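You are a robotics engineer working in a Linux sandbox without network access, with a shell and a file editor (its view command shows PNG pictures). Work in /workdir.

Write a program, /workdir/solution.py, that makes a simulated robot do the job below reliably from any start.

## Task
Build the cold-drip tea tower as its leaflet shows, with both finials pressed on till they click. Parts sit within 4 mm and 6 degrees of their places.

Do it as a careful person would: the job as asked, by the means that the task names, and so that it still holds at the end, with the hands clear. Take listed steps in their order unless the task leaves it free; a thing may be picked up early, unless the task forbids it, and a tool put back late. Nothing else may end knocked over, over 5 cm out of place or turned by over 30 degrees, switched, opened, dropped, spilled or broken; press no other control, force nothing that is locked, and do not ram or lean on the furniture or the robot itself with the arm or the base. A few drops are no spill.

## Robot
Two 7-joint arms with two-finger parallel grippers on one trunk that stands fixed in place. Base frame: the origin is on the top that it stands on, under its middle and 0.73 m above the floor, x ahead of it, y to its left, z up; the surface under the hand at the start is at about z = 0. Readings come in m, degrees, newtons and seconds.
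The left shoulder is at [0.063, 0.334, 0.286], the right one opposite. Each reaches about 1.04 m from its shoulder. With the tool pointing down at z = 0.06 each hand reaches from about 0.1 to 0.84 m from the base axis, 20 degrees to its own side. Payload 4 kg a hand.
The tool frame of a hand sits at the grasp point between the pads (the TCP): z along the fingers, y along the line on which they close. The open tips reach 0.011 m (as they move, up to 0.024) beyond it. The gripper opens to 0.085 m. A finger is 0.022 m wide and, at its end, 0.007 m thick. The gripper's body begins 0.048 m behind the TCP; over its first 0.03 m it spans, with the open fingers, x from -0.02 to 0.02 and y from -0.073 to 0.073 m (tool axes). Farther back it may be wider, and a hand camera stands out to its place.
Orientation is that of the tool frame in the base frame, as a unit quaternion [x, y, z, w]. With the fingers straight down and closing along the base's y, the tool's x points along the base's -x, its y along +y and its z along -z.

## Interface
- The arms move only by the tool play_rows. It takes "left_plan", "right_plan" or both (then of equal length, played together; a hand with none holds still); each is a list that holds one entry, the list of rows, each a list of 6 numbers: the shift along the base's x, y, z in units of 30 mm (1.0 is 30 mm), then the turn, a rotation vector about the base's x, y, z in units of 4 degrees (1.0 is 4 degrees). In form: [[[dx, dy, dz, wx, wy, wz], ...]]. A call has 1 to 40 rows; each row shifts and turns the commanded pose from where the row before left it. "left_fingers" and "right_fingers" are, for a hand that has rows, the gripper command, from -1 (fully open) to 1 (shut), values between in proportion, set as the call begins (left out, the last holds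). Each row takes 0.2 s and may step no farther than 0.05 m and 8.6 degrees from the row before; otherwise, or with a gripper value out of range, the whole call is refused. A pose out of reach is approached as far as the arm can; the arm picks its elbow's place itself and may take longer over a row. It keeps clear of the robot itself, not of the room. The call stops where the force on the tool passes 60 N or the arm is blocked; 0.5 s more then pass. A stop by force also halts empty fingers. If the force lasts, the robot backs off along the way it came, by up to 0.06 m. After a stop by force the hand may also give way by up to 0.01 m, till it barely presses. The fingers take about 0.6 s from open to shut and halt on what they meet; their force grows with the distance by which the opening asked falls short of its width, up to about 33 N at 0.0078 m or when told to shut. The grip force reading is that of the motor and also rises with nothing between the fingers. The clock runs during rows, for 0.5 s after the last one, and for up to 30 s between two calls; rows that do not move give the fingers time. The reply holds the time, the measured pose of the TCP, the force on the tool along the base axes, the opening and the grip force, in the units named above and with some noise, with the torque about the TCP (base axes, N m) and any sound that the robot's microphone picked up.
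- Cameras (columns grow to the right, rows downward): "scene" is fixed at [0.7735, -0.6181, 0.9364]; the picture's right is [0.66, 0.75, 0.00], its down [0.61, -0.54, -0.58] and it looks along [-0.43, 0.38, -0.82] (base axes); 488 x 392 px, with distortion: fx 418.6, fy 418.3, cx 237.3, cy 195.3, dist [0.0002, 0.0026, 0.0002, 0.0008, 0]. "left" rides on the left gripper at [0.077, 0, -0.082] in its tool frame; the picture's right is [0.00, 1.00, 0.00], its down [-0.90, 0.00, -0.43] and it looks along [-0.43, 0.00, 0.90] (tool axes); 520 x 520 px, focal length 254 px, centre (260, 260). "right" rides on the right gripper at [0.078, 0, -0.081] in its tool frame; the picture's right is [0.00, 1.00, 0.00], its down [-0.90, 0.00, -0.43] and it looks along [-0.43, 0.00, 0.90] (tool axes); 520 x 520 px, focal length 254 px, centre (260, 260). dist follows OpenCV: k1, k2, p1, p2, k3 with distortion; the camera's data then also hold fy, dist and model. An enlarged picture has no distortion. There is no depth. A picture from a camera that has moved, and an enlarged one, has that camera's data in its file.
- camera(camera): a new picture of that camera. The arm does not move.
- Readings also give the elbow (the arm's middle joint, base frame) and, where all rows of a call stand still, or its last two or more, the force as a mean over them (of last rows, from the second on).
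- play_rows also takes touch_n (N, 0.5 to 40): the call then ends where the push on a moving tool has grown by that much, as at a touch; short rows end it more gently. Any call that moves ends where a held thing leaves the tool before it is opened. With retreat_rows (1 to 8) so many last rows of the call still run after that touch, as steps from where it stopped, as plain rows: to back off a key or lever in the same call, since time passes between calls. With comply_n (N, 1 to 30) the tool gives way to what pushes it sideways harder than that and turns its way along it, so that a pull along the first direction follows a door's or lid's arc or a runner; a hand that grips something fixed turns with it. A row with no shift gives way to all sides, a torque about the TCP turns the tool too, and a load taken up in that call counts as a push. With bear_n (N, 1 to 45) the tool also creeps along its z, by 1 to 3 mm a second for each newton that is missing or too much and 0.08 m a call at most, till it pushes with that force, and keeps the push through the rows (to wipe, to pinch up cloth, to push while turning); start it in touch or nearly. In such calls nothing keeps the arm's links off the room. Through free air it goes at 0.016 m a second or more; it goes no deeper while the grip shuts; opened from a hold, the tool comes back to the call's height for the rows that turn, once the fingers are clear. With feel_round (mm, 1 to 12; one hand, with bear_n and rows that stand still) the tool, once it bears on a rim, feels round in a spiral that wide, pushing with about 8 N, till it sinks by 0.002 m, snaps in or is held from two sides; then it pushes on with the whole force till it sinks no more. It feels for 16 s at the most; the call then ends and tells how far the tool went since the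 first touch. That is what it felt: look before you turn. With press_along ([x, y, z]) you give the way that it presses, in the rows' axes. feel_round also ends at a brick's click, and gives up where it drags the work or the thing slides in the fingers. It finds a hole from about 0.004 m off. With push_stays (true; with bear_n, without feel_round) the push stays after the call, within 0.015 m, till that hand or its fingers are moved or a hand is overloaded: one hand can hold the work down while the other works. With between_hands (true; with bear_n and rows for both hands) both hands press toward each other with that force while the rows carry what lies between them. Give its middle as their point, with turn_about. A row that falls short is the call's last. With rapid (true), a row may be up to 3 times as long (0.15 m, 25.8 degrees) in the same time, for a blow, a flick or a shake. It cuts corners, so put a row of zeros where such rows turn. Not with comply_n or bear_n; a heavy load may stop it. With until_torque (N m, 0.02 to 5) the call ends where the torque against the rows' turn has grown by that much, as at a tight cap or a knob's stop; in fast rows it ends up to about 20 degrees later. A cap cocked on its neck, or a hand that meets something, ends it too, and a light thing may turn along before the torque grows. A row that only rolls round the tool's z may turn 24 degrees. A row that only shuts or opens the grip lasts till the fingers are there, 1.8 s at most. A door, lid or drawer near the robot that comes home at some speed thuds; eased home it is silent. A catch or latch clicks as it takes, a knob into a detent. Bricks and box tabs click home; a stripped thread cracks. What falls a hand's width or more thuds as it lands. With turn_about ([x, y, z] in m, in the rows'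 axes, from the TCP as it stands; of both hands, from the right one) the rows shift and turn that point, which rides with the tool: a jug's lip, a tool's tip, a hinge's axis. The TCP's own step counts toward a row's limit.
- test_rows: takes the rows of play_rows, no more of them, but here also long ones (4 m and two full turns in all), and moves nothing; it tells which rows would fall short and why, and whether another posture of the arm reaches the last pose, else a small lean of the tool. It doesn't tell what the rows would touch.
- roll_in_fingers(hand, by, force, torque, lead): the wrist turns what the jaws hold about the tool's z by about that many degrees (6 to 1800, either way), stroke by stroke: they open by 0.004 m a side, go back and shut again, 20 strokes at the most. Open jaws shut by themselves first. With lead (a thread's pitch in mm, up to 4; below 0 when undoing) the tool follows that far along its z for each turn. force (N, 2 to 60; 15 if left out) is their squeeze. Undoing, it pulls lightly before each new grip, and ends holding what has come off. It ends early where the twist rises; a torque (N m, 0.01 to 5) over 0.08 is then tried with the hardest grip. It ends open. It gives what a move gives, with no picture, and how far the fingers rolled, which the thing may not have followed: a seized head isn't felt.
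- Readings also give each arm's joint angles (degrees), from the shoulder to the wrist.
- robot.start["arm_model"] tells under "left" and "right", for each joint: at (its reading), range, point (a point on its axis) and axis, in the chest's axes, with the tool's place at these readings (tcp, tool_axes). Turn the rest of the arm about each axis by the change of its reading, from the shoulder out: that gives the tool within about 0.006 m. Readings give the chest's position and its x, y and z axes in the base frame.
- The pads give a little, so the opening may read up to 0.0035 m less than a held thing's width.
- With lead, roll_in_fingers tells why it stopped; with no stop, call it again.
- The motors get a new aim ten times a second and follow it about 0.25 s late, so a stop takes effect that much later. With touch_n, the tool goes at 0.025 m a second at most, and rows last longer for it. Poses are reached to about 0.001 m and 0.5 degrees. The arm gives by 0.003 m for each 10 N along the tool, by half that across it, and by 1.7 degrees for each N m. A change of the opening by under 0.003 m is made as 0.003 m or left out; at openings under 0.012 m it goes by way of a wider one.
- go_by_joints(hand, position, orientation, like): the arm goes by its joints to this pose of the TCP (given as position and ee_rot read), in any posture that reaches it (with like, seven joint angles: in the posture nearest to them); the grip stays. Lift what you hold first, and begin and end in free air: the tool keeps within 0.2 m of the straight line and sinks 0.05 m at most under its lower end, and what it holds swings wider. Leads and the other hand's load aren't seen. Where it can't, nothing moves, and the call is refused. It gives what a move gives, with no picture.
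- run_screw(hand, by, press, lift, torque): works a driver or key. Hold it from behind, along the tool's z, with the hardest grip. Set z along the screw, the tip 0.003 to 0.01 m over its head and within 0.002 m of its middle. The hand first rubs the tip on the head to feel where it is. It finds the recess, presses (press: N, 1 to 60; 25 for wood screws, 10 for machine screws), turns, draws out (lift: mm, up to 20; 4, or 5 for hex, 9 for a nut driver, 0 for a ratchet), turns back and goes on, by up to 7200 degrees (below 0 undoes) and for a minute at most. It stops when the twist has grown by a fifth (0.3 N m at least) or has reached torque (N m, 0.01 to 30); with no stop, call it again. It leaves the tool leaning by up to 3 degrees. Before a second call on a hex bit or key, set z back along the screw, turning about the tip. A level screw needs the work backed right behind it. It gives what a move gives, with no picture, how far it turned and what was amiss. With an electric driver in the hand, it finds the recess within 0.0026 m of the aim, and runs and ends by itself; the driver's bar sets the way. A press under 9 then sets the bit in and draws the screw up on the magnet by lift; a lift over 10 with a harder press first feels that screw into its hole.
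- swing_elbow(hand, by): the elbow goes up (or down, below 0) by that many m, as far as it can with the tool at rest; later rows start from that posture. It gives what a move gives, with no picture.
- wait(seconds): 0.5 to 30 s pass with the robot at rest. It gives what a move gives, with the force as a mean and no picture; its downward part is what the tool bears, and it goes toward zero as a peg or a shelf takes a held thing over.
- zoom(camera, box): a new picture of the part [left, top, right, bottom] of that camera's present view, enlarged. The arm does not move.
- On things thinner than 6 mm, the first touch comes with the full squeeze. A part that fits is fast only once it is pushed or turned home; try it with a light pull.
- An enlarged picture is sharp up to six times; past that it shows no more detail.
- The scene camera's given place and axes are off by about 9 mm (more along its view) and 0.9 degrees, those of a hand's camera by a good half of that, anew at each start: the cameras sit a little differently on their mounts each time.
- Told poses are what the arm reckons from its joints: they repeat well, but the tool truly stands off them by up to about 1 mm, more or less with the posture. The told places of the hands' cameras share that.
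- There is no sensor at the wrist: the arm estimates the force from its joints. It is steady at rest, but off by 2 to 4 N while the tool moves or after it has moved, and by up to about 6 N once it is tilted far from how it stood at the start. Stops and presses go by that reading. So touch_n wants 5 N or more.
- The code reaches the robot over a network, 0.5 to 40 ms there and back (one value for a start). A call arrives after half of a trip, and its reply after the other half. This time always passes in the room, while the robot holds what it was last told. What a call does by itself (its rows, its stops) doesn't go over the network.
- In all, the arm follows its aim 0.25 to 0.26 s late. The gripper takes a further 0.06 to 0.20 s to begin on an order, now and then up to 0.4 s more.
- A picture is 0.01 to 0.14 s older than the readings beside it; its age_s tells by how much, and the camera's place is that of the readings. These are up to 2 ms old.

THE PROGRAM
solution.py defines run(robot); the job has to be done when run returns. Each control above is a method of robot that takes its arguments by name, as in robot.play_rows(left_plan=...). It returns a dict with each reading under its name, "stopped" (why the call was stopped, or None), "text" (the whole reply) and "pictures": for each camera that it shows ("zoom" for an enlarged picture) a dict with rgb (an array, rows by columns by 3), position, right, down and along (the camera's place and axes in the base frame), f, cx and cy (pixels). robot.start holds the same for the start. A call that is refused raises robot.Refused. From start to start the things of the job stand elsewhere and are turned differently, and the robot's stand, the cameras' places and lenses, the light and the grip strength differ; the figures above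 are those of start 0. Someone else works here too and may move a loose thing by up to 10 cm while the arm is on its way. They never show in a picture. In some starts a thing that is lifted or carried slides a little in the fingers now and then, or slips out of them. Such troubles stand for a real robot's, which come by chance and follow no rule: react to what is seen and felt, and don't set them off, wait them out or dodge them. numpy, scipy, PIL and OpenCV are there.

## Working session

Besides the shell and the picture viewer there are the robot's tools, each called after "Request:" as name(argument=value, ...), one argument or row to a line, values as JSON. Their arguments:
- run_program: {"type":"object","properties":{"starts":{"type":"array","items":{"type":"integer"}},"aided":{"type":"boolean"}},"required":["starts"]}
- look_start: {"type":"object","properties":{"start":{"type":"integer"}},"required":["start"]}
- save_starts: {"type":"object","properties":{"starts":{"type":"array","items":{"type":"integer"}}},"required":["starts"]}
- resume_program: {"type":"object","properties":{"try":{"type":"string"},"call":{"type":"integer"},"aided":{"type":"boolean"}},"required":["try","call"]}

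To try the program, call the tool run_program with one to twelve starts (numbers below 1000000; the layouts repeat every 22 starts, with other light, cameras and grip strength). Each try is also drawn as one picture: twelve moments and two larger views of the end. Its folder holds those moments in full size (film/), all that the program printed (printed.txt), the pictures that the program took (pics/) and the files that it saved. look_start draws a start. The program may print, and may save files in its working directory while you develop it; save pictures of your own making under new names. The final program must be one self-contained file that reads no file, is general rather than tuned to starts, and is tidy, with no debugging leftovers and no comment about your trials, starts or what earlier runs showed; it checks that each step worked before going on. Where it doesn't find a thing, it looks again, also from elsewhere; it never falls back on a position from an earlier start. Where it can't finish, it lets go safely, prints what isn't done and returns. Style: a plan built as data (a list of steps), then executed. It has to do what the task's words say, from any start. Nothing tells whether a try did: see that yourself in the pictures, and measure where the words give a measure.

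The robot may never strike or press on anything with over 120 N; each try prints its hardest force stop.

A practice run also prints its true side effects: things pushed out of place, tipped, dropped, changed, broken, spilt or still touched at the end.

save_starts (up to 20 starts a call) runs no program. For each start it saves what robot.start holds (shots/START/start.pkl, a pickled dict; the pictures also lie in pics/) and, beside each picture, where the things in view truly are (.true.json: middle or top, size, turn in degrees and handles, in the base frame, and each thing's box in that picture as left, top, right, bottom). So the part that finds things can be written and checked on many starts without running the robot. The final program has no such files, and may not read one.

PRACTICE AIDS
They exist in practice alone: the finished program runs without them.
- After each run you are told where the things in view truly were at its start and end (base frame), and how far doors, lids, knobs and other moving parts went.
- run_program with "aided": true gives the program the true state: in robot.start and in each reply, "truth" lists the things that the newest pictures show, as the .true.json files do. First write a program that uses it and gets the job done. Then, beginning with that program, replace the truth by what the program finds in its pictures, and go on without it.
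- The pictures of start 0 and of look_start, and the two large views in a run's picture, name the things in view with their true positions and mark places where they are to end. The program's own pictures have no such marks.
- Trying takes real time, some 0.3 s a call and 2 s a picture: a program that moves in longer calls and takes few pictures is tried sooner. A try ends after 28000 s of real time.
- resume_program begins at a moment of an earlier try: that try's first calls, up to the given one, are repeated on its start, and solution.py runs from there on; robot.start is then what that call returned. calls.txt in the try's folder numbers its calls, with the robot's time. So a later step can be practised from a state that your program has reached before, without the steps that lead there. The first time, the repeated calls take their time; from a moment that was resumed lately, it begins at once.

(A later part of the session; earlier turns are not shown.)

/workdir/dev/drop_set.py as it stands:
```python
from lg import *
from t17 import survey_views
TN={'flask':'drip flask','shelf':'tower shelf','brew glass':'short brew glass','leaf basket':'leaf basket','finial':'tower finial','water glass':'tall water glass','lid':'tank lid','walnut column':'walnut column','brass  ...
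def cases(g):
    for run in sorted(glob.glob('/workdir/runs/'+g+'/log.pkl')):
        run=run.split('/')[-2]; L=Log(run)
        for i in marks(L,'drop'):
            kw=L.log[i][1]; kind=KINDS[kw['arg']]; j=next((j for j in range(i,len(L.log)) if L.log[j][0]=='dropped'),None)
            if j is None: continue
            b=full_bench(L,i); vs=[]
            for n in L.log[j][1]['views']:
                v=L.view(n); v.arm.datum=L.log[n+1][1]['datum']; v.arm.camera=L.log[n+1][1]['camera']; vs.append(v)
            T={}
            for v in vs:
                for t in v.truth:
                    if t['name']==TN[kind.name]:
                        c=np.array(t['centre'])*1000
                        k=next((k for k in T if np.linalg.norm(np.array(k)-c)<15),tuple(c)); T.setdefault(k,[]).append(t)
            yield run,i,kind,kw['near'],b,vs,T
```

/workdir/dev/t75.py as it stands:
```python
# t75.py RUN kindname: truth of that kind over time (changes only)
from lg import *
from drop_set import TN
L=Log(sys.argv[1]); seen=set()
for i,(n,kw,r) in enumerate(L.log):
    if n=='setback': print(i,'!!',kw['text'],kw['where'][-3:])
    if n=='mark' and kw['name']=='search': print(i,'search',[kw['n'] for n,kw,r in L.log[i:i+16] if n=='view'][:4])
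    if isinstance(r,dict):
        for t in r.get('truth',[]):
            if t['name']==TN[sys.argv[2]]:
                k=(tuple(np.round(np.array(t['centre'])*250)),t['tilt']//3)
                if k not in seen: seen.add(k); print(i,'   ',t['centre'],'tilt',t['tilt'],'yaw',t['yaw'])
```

Request:
run_program(
  starts=[440,443,447,450,457,460],
  aided=true,
)

```text
start 440: the program ran to its end; ended at 884 s after 453 calls; force stops 0; side effects: none; picture: runs/050_start440/film.png
truly, at the start (base frame, m): tower base middle [0.293, -0.177, 0.02], turned 139.0 degrees; drip flask middle [0.172, -0.319, 0.04], turned -37.0 degrees; walnut column middle [0.653, -0.324, 0.067], turned 124.0 degrees; brass column middle [0.595, -0.363, 0.059], turned 124.0 degrees; tower shelf middle [0.487, -0.435, 0.021], turned 136.0 degrees; walnut column middle [0.611, -0.261, 0.067], turned 124.0 degrees; brass column middle [0.553, -0.301, 0.059], turned 124.0 degrees; tower shelf middle [0.425, -0.5, 0.021], turned 136.0 degrees; short brew glass middle [0.112, -0.12, 0.032], turned -90.0 degrees; leaf basket middle [0.209, 0.097, 0.024], turned 168.0 degrees; tall water glass middle [0.361, -0.381, 0.044], turned -46.0 degrees; tank lid middle [0.146, -0.023, 0.009], turned 76.0 degrees; drip needle middle [0.546, -0.227, 0.071], turned 124.0 degrees; tower finial middle [0.445, -0.158, 0.011], turned 50.0 degrees; tower finial middle [0.505, -0.121, 0.011], turned 25.0 degrees; shelf rest middle [0.456, -0.468, 0.008], turned 136.0 degrees
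truly, at the end (base frame, m): tower base middle [0.293, -0.177, 0.02], turned 139.0 degrees; drip flask middle [0.292, -0.177, 0.056], turned -113.0 degrees; walnut column middle [0.247, -0.138, 0.083], turned 52.0 degrees; brass column middle [0.595, -0.363, 0.059], turned 124.0 degrees; tower shelf middle [0.487, -0.435, 0.021], turned 136.0 degrees; walnut column middle [0.338, -0.216, 0.083], turned 128.0 degrees; brass column middle [0.553, -0.301, 0.059], turned 124.0 degrees; tower shelf middle [0.293, -0.176, 0.122], turned 139.0 degrees; short brew glass middle [0.294, -0.177, 0.145], turned -162.0 degrees; leaf basket middle [0.078, 0.082, 0.024], turned -9.0 degrees; tall water glass middle [0.361, -0.381, 0.044], turned -46.0 degrees; tank lid middle [0.146, -0.023, 0.009], turned 76.0 degrees; drip needle middle [0.546, -0.227, 0.071], turned 124.0 degrees; tower finial middle [0.445, -0.158, 0.011], turned 50.0 degrees; tower finial middle [0.505, -0.121, 0.011], turned 25.0 degrees; leaflet middle [0.184, -0.623, 0.133], turned 120.0 degrees
dropped flask [ 225. -280.  111.]
panel 2: seat the flask: the flask is not where it was
panel 2: seat the flask: no clear path for the left hand
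panel 2: seat the flask: the flask is not where it was
panel 2: seat the walnut column (second): the walnut column is not where it was
panel 4: seat the brew glass: the brew glass is not where it was
panel 4: seat the brew glass: the brew glass is not where it was
panel 4: seat the leaf basket: the leaf basket is not where it was
panel 4: seat the leaf basket: the leaf basket is not where it was
panel 4: seat the leaf basket: the leaf basket is not where it was
panel 4: seat the leaf basket: the leaf basket is not where it was
panel 4: seat the leaf basket: the leaf basket is not where it was
panel 4: seat the leaf basket: the leaf basket is not where it was
panel 4: seat the leaf basket: the leaf basket is not where it was
panel 4: seat the leaf basket: the leaf basket is not where it was
Not done: panel 4: seat the leaf basket; panel 5: seat the brass column (first); panel 5: seat the brass column (second); panel 6: seat the shelf; panel 6: seat the finial (first); panel 6: press the finial (first); panel 6: seat the finial (second); panel 6: press the finial (second); panel 7: seat the water glass; panel 8: seat the lid; panel 8: seat the drip needle
t 884.1 real 928

start 443: the program ran to its end; ended at 1974 s after 1002 calls; force stops 0; side effects: none; picture: runs/050_start443/film.png
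truly, at the start (base frame, m): tower base middle [0.309, -0.321, 0.02], turned -135.0 degrees; walnut column middle [0.658, -0.264, 0.067], turned 144.0 degrees; brass column middle [0.617, -0.321, 0.059], turned 144.0 degrees; tower shelf middle [0.447, -0.474, 0.021], turned 137.0 degrees; walnut column middle [0.598, -0.22, 0.067], turned 144.0 degrees; brass column middle [0.556, -0.277, 0.059], turned 144.0 degrees; tower shelf middle [0.386, -0.54, 0.021], turned 137.0 degrees; short brew glass middle [0.148, -0.224, 0.032], turned -114.0 degrees; leaf basket middle [0.326, -0.071, 0.024], turned 25.0 degrees; tall water glass middle [0.017, -0.157, 0.044], turned -158.0 degrees; tank lid middle [0.249, -0.14, 0.009], turned 25.0 degrees; drip needle middle [0.524, -0.21, 0.071], turned 144.0 degrees; tower finial middle [0.35, -0.165, 0.011], turned -26.0 degrees; tower finial middle [0.227, -0.054, 0.011], turned 92.0 degrees; shelf rest middle [0.417, -0.507, 0.008], turned 137.0 degrees; column rack middle [0.583, -0.253, 0.033], turned 144.0 degrees
truly, at the end (base frame, m): tower base middle [0.309, -0.321, 0.02], turned -135.0 degrees; drip flask middle [0.574, -0.193, 0.06], turned 14.0 degrees; walnut column middle [0.266, -0.363, 0.083], turned -177.0 degrees; brass column middle [0.351, -0.279, 0.18], turned 142.0 degrees; tower shelf middle [0.309, -0.321, 0.122], turned -135.0 degrees; walnut column middle [0.351, -0.279, 0.083], turned 174.0 degrees; brass column middle [0.266, -0.364, 0.18], turned -161.0 degrees; tower shelf middle [0.308, -0.321, 0.217], turned 45.0 degrees; short brew glass middle [0.309, -0.321, 0.145], turned -80.0 degrees; leaf basket middle [0.308, -0.321, 0.163], turned -54.0 degrees; tall water glass middle [0.308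, -0.322, 0.252], turned -149.0 degrees; tank lid middle [0.307, -0.323, 0.299], turned 131.0 degrees; drip needle middle [0.307, -0.322, 0.277], turned 168.0 degrees; tower finial middle [0.266, -0.364, 0.236], turned -87.0 degrees; tower finial middle [0.351, -0.279, 0.236], turned -7.0 degrees; shelf rest middle [0.416, -0.508, 0.008], turned 138.0 degrees
dropped flask [247. -89. 187.]
panel 2: seat the flask: the flask is not where it was
panel 2: seat the walnut column (first): the walnut column is not where it was
panel 2: seat the walnut column (first): the walnut column is not where it was
panel 2: seat the walnut column (second): the right hand was held up: stopped in row 15 (right hand): the force on the tool changed by as much as was asked; the commanded pose now lies on the row's line, as far along as the tool got
panel 2: seat the walnut column (second): the walnut column is not where it was
panel 2: seat the walnut column (second): the right hand was held up: stopped in row 15 (right hand): the force on the tool changed by as much as was asked; the commanded pose now lies on the row's line, as far along as the tool got
panel 2: seat the walnut column (second): the right hand was held up: stopped in row 14 (right hand): the force on the tool changed by as much as was asked; the commanded pose now lies on the row's line, as far along as the tool got
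dropped walnut column [ 584. -226.  206.]
panel 2: seat the walnut column (second): the walnut column is not where it was
dropped shelf [ 384. -454.  175.]
panel 3: seat the shelf: the shelf is not where it was
dropped leaf basket [327. -72. 114.]
panel 4: seat the leaf basket: the leaf basket is not where it was
panel 4: seat the leaf basket: the lid is not where it was
panel 4: seat the leaf basket: the leaf basket is not where it was
dropped brass column [ 613. -317.  131.]
panel 5: seat the brass column (second): the brass column is not where it was
panel 5: seat the brass column (second): the base is not where it was
dropped shelf [ 382. -449.  176.]
panel 6: seat the shelf: the shelf is not where it was
panel 6: seat the shelf: the shelf had to be dragged into the open
panel 6: seat the shelf: the shelf had to be dragged into the open
panel 6: seat the shelf: the shelf is not where it was
panel 6: seat the finial (first): the finial is not where it was
dropped finial [ 336. -128.  199.]
panel 6: seat the finial (second): the finial is not where it was
dropped water glass [  13. -158.  118.]
panel 7: seat the water glass: the water glass is not where it was
dropped drip needle [ 406. -253.  314.]
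panel 8: seat the drip needle: the drip needle is not where it was
panel 8: seat the drip needle: the drip needle is not where it was
The tower is built.
t 1973.5 real 2268

start 447: the program ran to its end; ended at 1023 s after 584 calls; force stops 0; side effects: none; picture: runs/050_start447/film.png
truly, at the start (base frame, m): tower base middle [0.426, -0.153, 0.02], turned 39.0 degrees; drip flask middle [0.177, -0.195, 0.04], turned -33.0 degrees; walnut column middle [0.659, -0.352, 0.067], turned 126.0 degrees; brass column middle [0.602, -0.394, 0.059], turned 126.0 degrees; tower shelf middle [0.503, -0.423, 0.021], turned 149.0 degrees; walnut column middle [0.615, -0.292, 0.067], turned 126.0 degrees; brass column middle [0.558, -0.333, 0.059], turned 126.0 degrees; tower shelf middle [0.456, -0.5, 0.021], turned 149.0 degrees; short brew glass middle [0.249, 0.097, 0.032], turned 34.0 degrees; leaf basket middle [0.222, -0.065, 0.024], turned 169.0 degrees; tall water glass middle [0.291, -0.001, 0.044], turned 6.0 degrees; tank lid middle [0.258, -0.243, 0.009], turned 45.0 degrees; drip needle middle [0.548, -0.26, 0.071], turned 126.0 degrees; tower finial middle [0.114, -0.028, 0.011], turned -143.0 degrees; tower finial middle [0.152, 0.109, 0.011], turned 46.0 degrees; leaflet middle [0.295, -0.594, 0.133], turned 131.0 degrees
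truly, at the end (base frame, m): tower base middle [0.426, -0.153, 0.02], turned 39.0 degrees; drip flask middle [0.427, -0.153, 0.056], turned -60.0 degrees; walnut column middle [0.473, -0.115, 0.083], turned 165.0 degrees; brass column middle [0.38, -0.191, 0.18], turned -180.0 degrees; tower shelf middle [0.426, -0.152, 0.217], turned -141.0 degrees; walnut column middle [0.38, -0.19, 0.083], turned -167.0 degrees; brass column middle [0.473, -0.114, 0.18], turned -150.0 degrees; tower shelf middle [0.426, -0.152, 0.122], turned -141.0 degrees; short brew glass middle [0.425, -0.152, 0.145], turned 13.0 degrees; leaf basket middle [0.425, -0.151, 0.163], turned -148.0 degrees; tall water glass middle [0.425, -0.151, 0.252], turned 15.0 degrees; tank lid middle [0.425, -0.151, 0.299], turned 70.0 degrees; drip needle middle [0.425, -0.151, 0.277], turned 136.0 degrees; tower finial middle [0.38, -0.191, 0.236], turned 121.0 degrees; tower finial middle [0.473, -0.114, 0.236], turned -97.0 degrees; leaflet middle [0.295, -0.594, 0.133], turned 131.0 degrees
panel 2: seat the flask: the flask is not where it was
dropped leaf basket [221. -65. 171.]
panel 4: seat the leaf basket: the leaf basket is not where it was
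panel 6: seat the finial (first): the finial is not where it was
dropped finial [ 96. 158.  98.]
panel 6: seat the finial (first): the finial is not where it was
dropped finial [159. 115. 107.]
panel 6: seat the finial (second): the finial is not where it was
The tower is built.
t 1022.5 real 1191

start 450: the program ran to its end; ended at 1146 s after 462 calls; force stops 0; side effects: tower flask broken; picture: runs/050_start450/film.png
truly, at the start (base frame, m): tower base middle [0.384, -0.138, 0.02], turned -143.0 degrees; drip flask middle [0.403, 0.089, 0.04], turned 47.0 degrees; walnut column middle [0.681, -0.312, 0.067], turned 113.0 degrees; brass column middle [0.616, -0.339, 0.059], turned 113.0 degrees; tower shelf middle [0.423, -0.338, 0.021], turned 137.0 degrees; walnut column middle [0.652, -0.243, 0.067], turned 113.0 degrees; brass column middle [0.587, -0.27, 0.059], turned 113.0 degrees; tower shelf middle [0.362, -0.404, 0.021], turned 137.0 degrees; short brew glass middle [0.184, -0.221, 0.032], turned -34.0 degrees; leaf basket middle [0.182, 0.191, 0.024], turned -69.0 degrees; tall water glass middle [0.072, -0.142, 0.044], turned 155.0 degrees; tank lid middle [0.297, -0.039, 0.009], turned 153.0 degrees; drip needle middle [0.594, -0.197, 0.071], turned 113.0 degrees; tower finial middle [0.32, 0.117, 0.011], turned -131.0 degrees; tower finial middle [0.494, -0.021, 0.011], turned 17.0 degrees; shelf rest middle [0.392, -0.371, 0.008], turned 137.0 degrees
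truly, at the end (base frame, m): tower base middle [0.384, -0.138, 0.02], turned -143.0 degrees; drip flask middle [6.961, -3.751, -60.726], turned 64.0 degrees; walnut column middle [0.681, -0.312, 0.067], turned 113.0 degrees; brass column middle [0.616, -0.339, 0.059], turned 113.0 degrees; tower shelf middle [0.423, -0.338, 0.021], turned 137.0 degrees; walnut column middle [0.652, -0.243, 0.067], turned 113.0 degrees; brass column middle [0.587, -0.27, 0.059], turned 113.0 degrees; tower shelf middle [0.362, -0.404, 0.021], turned 137.0 degrees; short brew glass middle [0.184, -0.221, 0.032], turned -34.0 degrees; leaf basket middle [0.182, 0.191, 0.024], turned -69.0 degrees; tall water glass middle [0.072, -0.142, 0.044], turned 155.0 degrees; tank lid middle [0.297, -0.039, 0.009], turned 153.0 degrees; drip needle middle [0.594, -0.197, 0.071], turned 113.0 degrees; tower finial middle [0.32, 0.117, 0.011], turned -131.0 degrees; tower finial middle [0.494, -0.021, 0.011], turned 17.0 degrees; leaflet middle [0.278, -0.566, 0.133], turned 135.0 degrees
dropped flask [403.  59. 188.]
panel 2: seat the flask: the flask is not where it was
panel 2: seat the flask: no flask was found
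panel 2: seat the flask: no flask was found
panel 2: seat the flask: no flask was found
panel 2: seat the flask: no flask was found
panel 2: seat the flask: no flask was found
panel 2: seat the flask: no flask was found
panel 2: seat the flask: no flask was found
Not done: panel 2: seat the flask; panel 2: seat the walnut column (first); panel 2: seat the walnut column (second); panel 3: seat the shelf; panel 4: seat the brew glass; panel 4: seat the leaf basket; panel 5: seat the brass column (first); panel 5: seat the brass column (second); panel 6: seat the shelf; panel 6: seat the finial (first); panel 6: press the finial (first); panel 6: seat the finial (second); panel 6: press the finial (second); panel 7: seat the water glass; panel 8: seat the lid; panel 8: seat the drip needle
t 1145.6 real 1168

start 457: the program ran to its end; ended at 1097 s after 476 calls; force stops 0; side effects: none; picture: runs/050_start457/film.png
truly, at the start (base frame, m): tower base middle [0.333, 0.097, 0.02], turned 179.0 degrees; drip flask middle [0.315, -0.065, 0.04], turned 112.0 degrees; walnut column middle [0.651, 0.237, 0.067], turned 177.0 degrees; brass column middle [0.647, 0.167, 0.059], turned 177.0 degrees; tower shelf middle [0.604, 0.065, 0.021], turned -158.0 degrees; walnut column middle [0.576, 0.241, 0.067], turned 177.0 degrees; brass column middle [0.572, 0.171, 0.059], turned 177.0 degrees; tower shelf middle [0.637, -0.019, 0.021], turned -158.0 degrees; short brew glass middle [0.172, 0.097, 0.032], turned 113.0 degrees; leaf basket middle [0.238, 0.229, 0.024], turned -172.0 degrees; tall water glass middle [0.111, -0.003, 0.044], turned 67.0 degrees; tank lid middle [0.109, 0.211, 0.009], turned -100.0 degrees; drip needle middle [0.509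, 0.21, 0.071], turned 177.0 degrees; tower finial middle [0.107, 0.102, 0.011], turned -120.0 degrees; tower finial middle [0.031, 0.138, 0.011], turned 167.0 degrees; column rack middle [0.581, 0.206, 0.033], turned 177.0 degrees
truly, at the end (base frame, m): tower base middle [0.333, 0.097, 0.02], turned 179.0 degrees; drip flask middle [0.351, 0.08, 0.062], turned 65.0 degrees; walnut column middle [0.651, 0.237, 0.067], turned 177.0 degrees; brass column middle [0.647, 0.167, 0.059], turned 177.0 degrees; tower shelf middle [0.604, 0.065, 0.021], turned -158.0 degrees; walnut column middle [0.576, 0.241, 0.067], turned 177.0 degrees; brass column middle [0.572, 0.171, 0.059], turned 177.0 degrees; tower shelf middle [0.637, -0.019, 0.021], turned -158.0 degrees; short brew glass middle [0.172, 0.097, 0.032], turned 113.0 degrees; leaf basket middle [0.238, 0.229, 0.024], turned -172.0 degrees; tall water glass middle [0.111, -0.003, 0.044], turned 67.0 degrees; tank lid middle [0.109, 0.211, 0.009], turned -100.0 degrees; drip needle middle [0.509, 0.21, 0.071], turned 177.0 degrees; tower finial middle [0.107, 0.102, 0.011], turned -120.0 degrees; tower finial middle [0.031, 0.138, 0.011], turned 167.0 degrees; leaflet middle [0.425, -0.289, 0.133], turned 171.0 degrees
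dropped flask [335. -13. 110.]
panel 2: seat the flask: the flask is not where it was
panel 2: seat the flask: the flask is not where it was
panel 2: seat the flask: the flask is not where it was
panel 2: seat the flask: the flask is not where it was
panel 2: seat the flask: the flask is not where it was
panel 2: seat the flask: the flask is not where it was
panel 2: seat the flask: the flask is not where it was
panel 2: seat the flask: the flask is not where it was
Not done: panel 2: seat the flask; panel 2: seat the walnut column (first); panel 2: seat the walnut column (second); panel 3: seat the shelf; panel 4: seat the brew glass; panel 4: seat the leaf basket; panel 5: seat the brass column (first); panel 5: seat the brass column (second); panel 6: seat the shelf; panel 6: seat the finial (first); panel 6: press the finial (first); panel 6: seat the finial (second); panel 6: press the finial (second); panel 7: seat the water glass; panel 8: seat the lid; panel 8: seat the drip needle
t 1096.8 real 1192

start 460: the program ran to its end; ended at 1281 s after 705 calls; force stops 0; side effects: none; picture: runs/050_start460/film.png
truly, at the start (base frame, m): tower base middle [0.312, 0.111, 0.02], turned -167.0 degrees; drip flask middle [0.406, -0.052, 0.04], turned -86.0 degrees; walnut column middle [0.7, 0.24, 0.067], turned 178.0 degrees; brass column middle [0.698, 0.17, 0.059], turned 178.0 degrees; tower shelf middle [0.587, 0.065, 0.021], turned -170.0 degrees; walnut column middle [0.625, 0.243, 0.067], turned 178.0 degrees; brass column middle [0.623, 0.173, 0.059], turned 178.0 degrees; tower shelf middle [0.603, -0.023, 0.021], turned -170.0 degrees; short brew glass middle [0.129, 0.057, 0.032], turned 0.0 degrees; leaf basket middle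 [0.137, 0.167, 0.024], turned 107.0 degrees; tall water glass middle [0.156, -0.043, 0.044], turned 134.0 degrees; tank lid middle [0.138, -0.167, 0.009], turned 76.0 degrees; drip needle middle [0.559, 0.21, 0.071], turned 178.0 degrees; tower finial middle [0.358, 0.233, 0.011], turned 85.0 degrees; tower finial middle [0.243, 0.279, 0.011], turned 176.0 degrees; leaflet middle [0.508, -0.257, 0.133], turned -162.0 degrees
truly, at the end (base frame, m): tower base middle [0.312, 0.111, 0.02], turned -167.0 degrees; drip flask middle [0.311, 0.111, 0.056], turned -73.0 degrees; walnut column middle [0.37, 0.125, 0.083], turned -123.0 degrees; tower shelf middle [0.312, 0.111, 0.122], turned -167.0 degrees; walnut column middle [0.253, 0.097, 0.083], turned 161.0 degrees; brass column middle [0.253, 0.098, 0.18], turned -154.0 degrees; tower shelf middle [0.311, 0.112, 0.217], turned -167.0 degrees; short brew glass middle [0.312, 0.111, 0.145], turned 41.0 degrees; leaf basket middle [0.311, 0.111, 0.163], turned 120.0 degrees; tall water glass middle [0.312, 0.112, 0.252], turned 164.0 degrees; tank lid middle [0.311, 0.112, 0.299], turned 129.0 degrees; drip needle middle [0.311, 0.113, 0.277], turned -168.0 degrees; tower finial middle [0.37, 0.125, 0.236], turned -22.0 degrees; tower finial middle [0.253, 0.098, 0.236], turned -113.0 degrees; leaflet middle [0.508, -0.257, 0.133], turned -162.0 degrees
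dropped shelf [603. -23. 154.]
panel 3: seat the shelf: the shelf is not where it was
panel 3: seat the shelf: the shelf is not where it was
dropped brew glass [209.  77. 218.]
panel 4: seat the brew glass: the brew glass is not where it was
dropped brass column [610. 125. 229.]
panel 5: seat the brass column (second): the brass column is not where it was
dropped finial [260. 286.  89.]
panel 6: seat the finial (first): the finial is not where it was
panel 6: seat the finial (second): the finial is not where it was
dropped finial [356. 256.  64.]
panel 6: seat the finial (second): the finial is not where it was
dropped water glass [155. -43. 104.]
panel 7: seat the water glass: the water glass is not where it was
dropped lid [175. -91. 163.]
panel 8: seat the lid: the lid is not where it was
The tower is built.
t 1280.8 real 1476
```

```bash
cd /workdir/dev; diff -rq src src_050; python t75.py 050_start443 'drip flask' | head -20; python lg.py 050_start443 140 330 | grep -v " zoom \| camera " | cut -c1-170 | head -120
```

```text
140    fit fits finial 1 q 0.34 [-4.2 11.   0. ] [26.4  0.  -2.1]
141    fit fits water glass 1 q 0.26 [-3.  -3.8  0. ] [0. 0. 0.]
142    fit fits water glass 1 q 0.44 [ 0.1 -1.1  0. ] [0. 0. 0.]
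143    fit fits water glass 1 q 0.24 [-2.9 -6.2  0. ] [0. 0. 0.]
144    fit fits water glass 1 q 0.21 [-8.8 -1.5  0. ] [0. 0. 0.]
145    fit fits lid 1 q 0.65 [ 0.9 -0.2  0. ] [0. 0. 0.]
146    fit fits lid 1 q 0.30 [-5.9 -1.9  0. ] [0. 0. 0.]
147    fit fits lid 1 q 0.29 [-2.5 -7.8  0. ] [0. 0. 0.]
148    fit fits lid 1 q 0.27 [-6.9  0.6  0. ] [0. 0. 0.]
149    fit fits drip needle 1 q 0.46 [-0.3 -1.9  0. ] [0. 0. 0.]
150    fit fits drip needle 1 q 0.22 [-4.  -4.2  0. ] [0. 0. 0.]
151    fit fits drip needle 1 q 0.31 [8.2 6.7 0. ] [0. 0. 0.]
152    fit fits column rack 1 q 0.64 [-1.5 -0.8  0. ] [0.  0.  0.3]
153    fit fits column rack 1 q 0.26 [-7.1  1.4  0. ] [0.  0.  0.2]
154    fit fits column rack 1 q 0.24 [ 14.7 -10.4   0. ] [ 0.   0.  -1.3]
155    fit fits column rack 1 q 0.42 [-17.2  14.8   0. ] [0.  0.  3.8]
156 ## search 
157 ## seat panel 2: seat the flask
158 ## pick 
159 play l 16 {'fingers': -0.79} t160 [200.5  50.3 160.7 -60.1  14.7] o76.3 f [-1.  1.  2.] q3 4  
162    fit sight flask 1 q 0.67 [0.3 0.2 0. ] [0. 0. 0.]
165 play l 8 {'touch_n': 8} t163 [200.6  49.8 123.1 -60.   14.9] o76.3 f [-1.  1.  2.] q3 4  
168    fit sight flask 1 q 0.68 [0.2 0.2 0. ] [0. 0. 0.]
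169 play l 1  t164 [202.1  49.9 123.5 -60.   14.8] o76.3 f [-4.  1.  2.] q3 4  
170 play l 14 {'touch_n': 8} t167 [201.7  49.7  53.4 -59.9  15.4] o76.3 f [-2.  1.  1.] q3 4  
173    fit sight flask 1 q 0.69 [-0.1  0.1  0. ] [0. 0. 0.]
174 play l 1  t168 [201.8  49.4  53.6 -60.1  15.3] o76.3 f [-2.  1.  1.] q3 4  
175 play l 1 {'fingers': 1.0} t169 [201.7  50.   53.7 -60.1  15.3] o57.1 f [-2. -0.  0.] q3 4  
176 play l 8  t172 [201.5  50.1 124.5 -60.1  15.2] o57.1 f [-0.  1. -2.] q3 4  
177 ## line_up 
178 play l 10  t174 [248.7 -89.2 201.1 -22.3  15.4] o57.1 f [-1.  1. -0.] q3 11  
179 play l 2 {'fingers': -0.53} t175 [ 263.2 -144.7  201.7   -7.7   15.3] o65.3 f [-1.  0. -0.] q3 13  ['heard: thud']
180 play l 1 {'fingers': 1.0} t176 [ 263.2 -144.5  201.7   -7.6   15.2] o0.0 f [-1.  0. -0.] q3 13  
181 wait r 0 {'seconds': 1} t178 [ 385.8 -525.9  430.8  -31.    -0.3] o85.3 f [ 1. -0. -1.] q3 16  
182 !! {'text': 'the flask is not where it was', 'where': ['seat', '<genexpr>', 'offer', 'line_up', 'overlook', 'go', 'arrive', 'check_hold']}
183 ## recover the flask is not where it was
184 ## search 
185 play l 19 {'fingers': -1.0} t182 [ 254.4 -149.6  265.5  218.1   15.3] o84.7 f [-3.  0. -1.] q3 -11  
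188 play l 12 {'fingers': -1.0} t185 [211.8 -29.  233.6 -67.2 -15.1] o84.7 f [-0. -1.  0.] q3 -1  
191 play l 4 {'fingers': -1.0} t187 [238.1 -89.4 278.  -66.7  -0.1] o84.7 f [-2.  2.  0.] q3 -1  
194 play l 12 {'fingers': -1.0} t190 [ 337.8 -134.   253.     7.9   30.2] o84.7 f [-2.  1.  0.] q3 10  
197    fit review lid 1 q 0.67 [-0.2  1.   0. ] [0. 0. 0.]
198    fit review lid 1 q 0.67 [-0.2  1.   0. ] [0. 0. 0.]
199    fit review leaf basket 1 q 0.66 [ 1.2 -0.3  0. ] [0. 0. 0.]
200    fit review leaf basket 1 q 0.66 [ 1.2 -0.3  0. ] [0. 0. 0.]
201    fit review finial 1 q 0.19 [1.4 0.7 0. ] [ 0. -0.  0.]
202    fit review finial 1 q 0.19 [-6.2 -6.1  0. ] [ 0. -0.  0.]
203    fit review brew glass 1 q 0.50 [0.4 0.6 0. ] [0. 0. 0.]
204    fit review brew glass 1 q 0.50 [0.4 0.6 0. ] [0. 0. 0.]
205    fit review water glass 1 q 0.47 [0.8 0.2 0. ] [0. 0. 0.]
206    fit review water glass 1 q 0.47 [0.8 0.2 0. ] [0. 0. 0.]
207    fit review finial 1 q 0.41 [-0.1  0.1  0. ] [ 0. -0. -0.]
208    fit review finial 1 q 0.41 [-0.3  0.1  0. ] [ 0. -0. -0.]
209    fit fits flask 1 q 0.25 [13.8 -7.   0. ] [0. 0. 0.]
210    fit fits flask 1 q 0.29 [-1.   2.6  0. ] [0. 0. 0.]
211    fit fits flask 1 q 0.50 [-2.6 -6.8  0. ] [-3.5  0.   0. ]
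212    fit fits flask 1 q 0.33 [-0.9 -5.3  0. ] [-5.9  0.   0. ]
213    fit fits flask 1 q 0.29 [-3.1  9.8  0. ] [ 5.3  0.  -0. ]
214    fit fits flask 1 q 0.33 [ 3.1 13.8  0. ] [-10.   0.   0.]
215    fit fit_propped flask 1 q 0.40 [ 1.8 -4.3 -1.7] [-4.1  5.6 -0. ]
216    fit fit_propped flask 1 q 0.52 [ 1.2  1.  -2.1] [-0.9 -0.4  0. ]
217    fit fit_propped flask 1 q 0.44 [-1.1  0.4 -8.9] [ 1.8 -8.7 -0. ]
218    fit fit_tumbled flask 1 q 0.52 [-0.   0.1  0.1] [0.  0.1 0. ]
219    fit fit_propped flask 1 q 0.29 [-5.2  5.8 -0.8] [-1.6 -1.5 -0. ]
220    fit fit_propped flask 1 q 0.28 [ 1.1  2.4 -3.6] [3.2 7.5 0. ]
221    fit fit_propped flask 1 q 0.29 [-3.6  4.7  0.7] [-2.9 -2.  -0. ]
222    fit fit_propped flask 1 q 0.32 [ 0.4  7.1 -2.6] [-0.2 -5.5  0. ]
223    fit fit_propped flask 1 q 0.32 [-1.4  2.4 -2.7] [ 1.9  2.  -0. ]
224    fit fit_propped flask 1 q 0.26 [ 7.8  5.5 -2.1] [ 0.  -1.8 -0. ]
225    fit fit_propped flask 1 q 0.32 [ 3.6  4.1 -1.4] [-2.2 -9.2 -0.1]
226    fit fit_propped flask 1 q 0.29 [-6.7  5.1 -1.5] [-2.5  5.4 -0. ]
227    fit fit_propped flask 1 q 0.29 [ 0.5 -0.1  0.7] [-3.9 -1.8 -0. ]
228    fit fit_tumbled flask 1 q 0.33 [ 6.   3.4 -1.6] [-0.3 -3.9 -0. ]
229    fit fits finial 1 q 0.70 [ 1.6 -0.6  0. ] [13.6  0.  -1.1]
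230    fit fits finial 1 q 0.48 [-4.   4.1  0. ] [15.6  0.  -1.2]
231    fit fits finial 1 q 0.42 [1.  0.6 0. ] [12.8  0.  -1. ]
232    fit fits finial 1 q 0.66 [-3.  -3.7  0. ] [12.   0.  -0.9]
233    fit fits finial 1 q 0.44 [3.8 2.4 0. ] [0. 0. 0.]
234    fit fits finial 1 q 0.31 [-4.6  5.1  0. ] [0. 0. 0.]
235    fit fits finial 1 q 0.37 [-0.8  0.9  0. ] [0. 0. 0.]
236    fit fits finial 1 q 0.41 [3.  2.8 0. ] [0. 0. 0.]
237 ## seat panel 2: seat the flask
238 ## pick 
239 play l 13 {'fingers': -0.79} t204 [347.5  -7.  159.6  93.5  43.9] o76.0 f [-2.  0.  2.] q3 15  
242    fit sight flask 1 q 0.59 [1.7 0.8 0. ] [-1.5  0.   0. ]
243    fit sight flask 1 q 0.34 [0.2 4.1 0. ] [-5.4  0.   0. ]
246    fit <genexpr> leaf basket 1 q 0.59 [0.9 0.6 0. ] [0. 0. 0.]
247 play l 15 {'touch_n': 8} t208 [347.4  -7.4  84.9  94.8  43.8] o76.0 f [-2.  1.  2.] q3 16  
250    fit sight flask 1 q 0.64 [ 0.  -1.9  0. ] [ 0.3  0.  -0. ]
251 play l 1  t208 [347.5  -9.   84.8  94.8  43.8] o76.0 f [-2.  2.  2.] q3 16  
252 play l 10 {'touch_n': 8} t211 [347.6  -9.4  35.3  94.8  43.8] o76.0 f [-2.  1.  2.] q3 16  
255    fit sight flask 1 q 0.63 [-0.1  0.1  0. ] [ 0. -0. -0.]
256 play l 1  t212 [347.6  -9.3  35.4  94.8  43.8] o76.0 f [-2.  1.  2.] q3 16  
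257 play l 1 {'fingers': 1.0} t213 [347.5  -9.3  34.7  94.8  43.8] o56.3 f [1. 1. 1.] q3 16  
258 play l 6  t215 [347.3  -9.1  84.9  94.8  43.8] o56.3 f [-1. -1. -2.] q3 15  
259 ## line_up 
260 play l 40  t224 [ 287.4 -292.2  201.9  225.   -46.1] o56.3 f [-1.  0.  1.] q3 -52  
261 play l 2  t225 [ 288.  -291.9  138.3  225.   -46.2] o56.3 f [-2. -2. -0.] q3 -51  
262 go_b l 0  t228 [ 287.3 -291.7  138.3  225.2  -46.3] o56.3 f [-0.  0. -0.] q3 -3  
263 play l 2  t229 [ 287.5 -292.2  106.5  224.8  -46.4] o56.3 f [-1. -0. -0.] q3 -4  
266    fit sight_tower base 1 q 0.81 [0.2 0.2 0. ] [ 0.   0.  -0.1]
267    fit sight_tower base 1 q 0.81 [0.2 0.2 0. ] [ 0.   0.  -0.1]
268 play l 3  t231 [ 337.4 -342.4   97.4  224.6  -46.3] o56.3 f [-2.  0. -0.] q3 -2  
271    fit sight_tower base 1 q 0.87 [-0.1 -0.3 -0.5] [0.  0.  0.1]
272    fit sight_tower base 1 q 0.87 [-0.1 -0.3 -0.6] [0.  0.  0.1]
273 play l 3  t232 [ 312.5 -316.7   81.2  224.6  -46.2] o56.3 f [-2. -2.  1.] q3 -2  
276    fit sight_tower base 1 q 0.86 [-0.  0.  0.] [ 0.  0. -0.]
277    fit sight_tower base 1 q 0.86 [-0.  0.  0.] [ 0.  0. -0.]
280    fit fit_held flask 1 q 0.62 [ 0.3 -0.3 -0. ] [ 0. -0.  0.]
281    fit fit_held flask 1 q 0.64 [ 0.2 -0.2 -6.6] [ 0. -0.  0.]
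282    fit fit_held flask 1 q 0.65 [ 0.4 -0.1 -6.5] [0.  0.5 0. ]
283    fit fit_held flask 1 q 0.64 [ 0.2 -0.2  1.2] [ 0. -0.  0.]
284    fit fit_held flask 1 q 0.65 [0.2 0.6 0.2] [-0.   1.2  0. ]
285    fit fit_held flask 1 q 0.61 [-0.2  0.2  5.8] [ 0. -0.  0.]
286    fit fit_held flask 1 q 0.53 [3.1 2.7 2.3] [-0.  9.  0.]
287    fit fit_held flask 1 q 0.45 [ 0.1 -0.1 -4. ] [ 0. -0.  0.]
288    fit fit_held flask 1 q 0.45 [ 1.3  1.2 -0.1] [-0.   3.9  0. ]
289    fit fit_held flask 1 q 0.45 [ 0.1 -0.1  4. ] [ 0. -0.  0.]
290    fit fit_held flask 1 q 0.49 [0.9 0.9 6.4] [-0.   2.6  0. ]
291    fit fit_held flask 1 q 0.38 [-0.1  0.1  6.4] [ 0. -0.  0.]Traceback (most recent call last):
  File "/workdir/dev/t75.py", line 10, in <module>
    if t['name']==TN[sys.argv[2]]:
                  ~~^^^^^^^^^^^^^
KeyError: 'drip flask'
```

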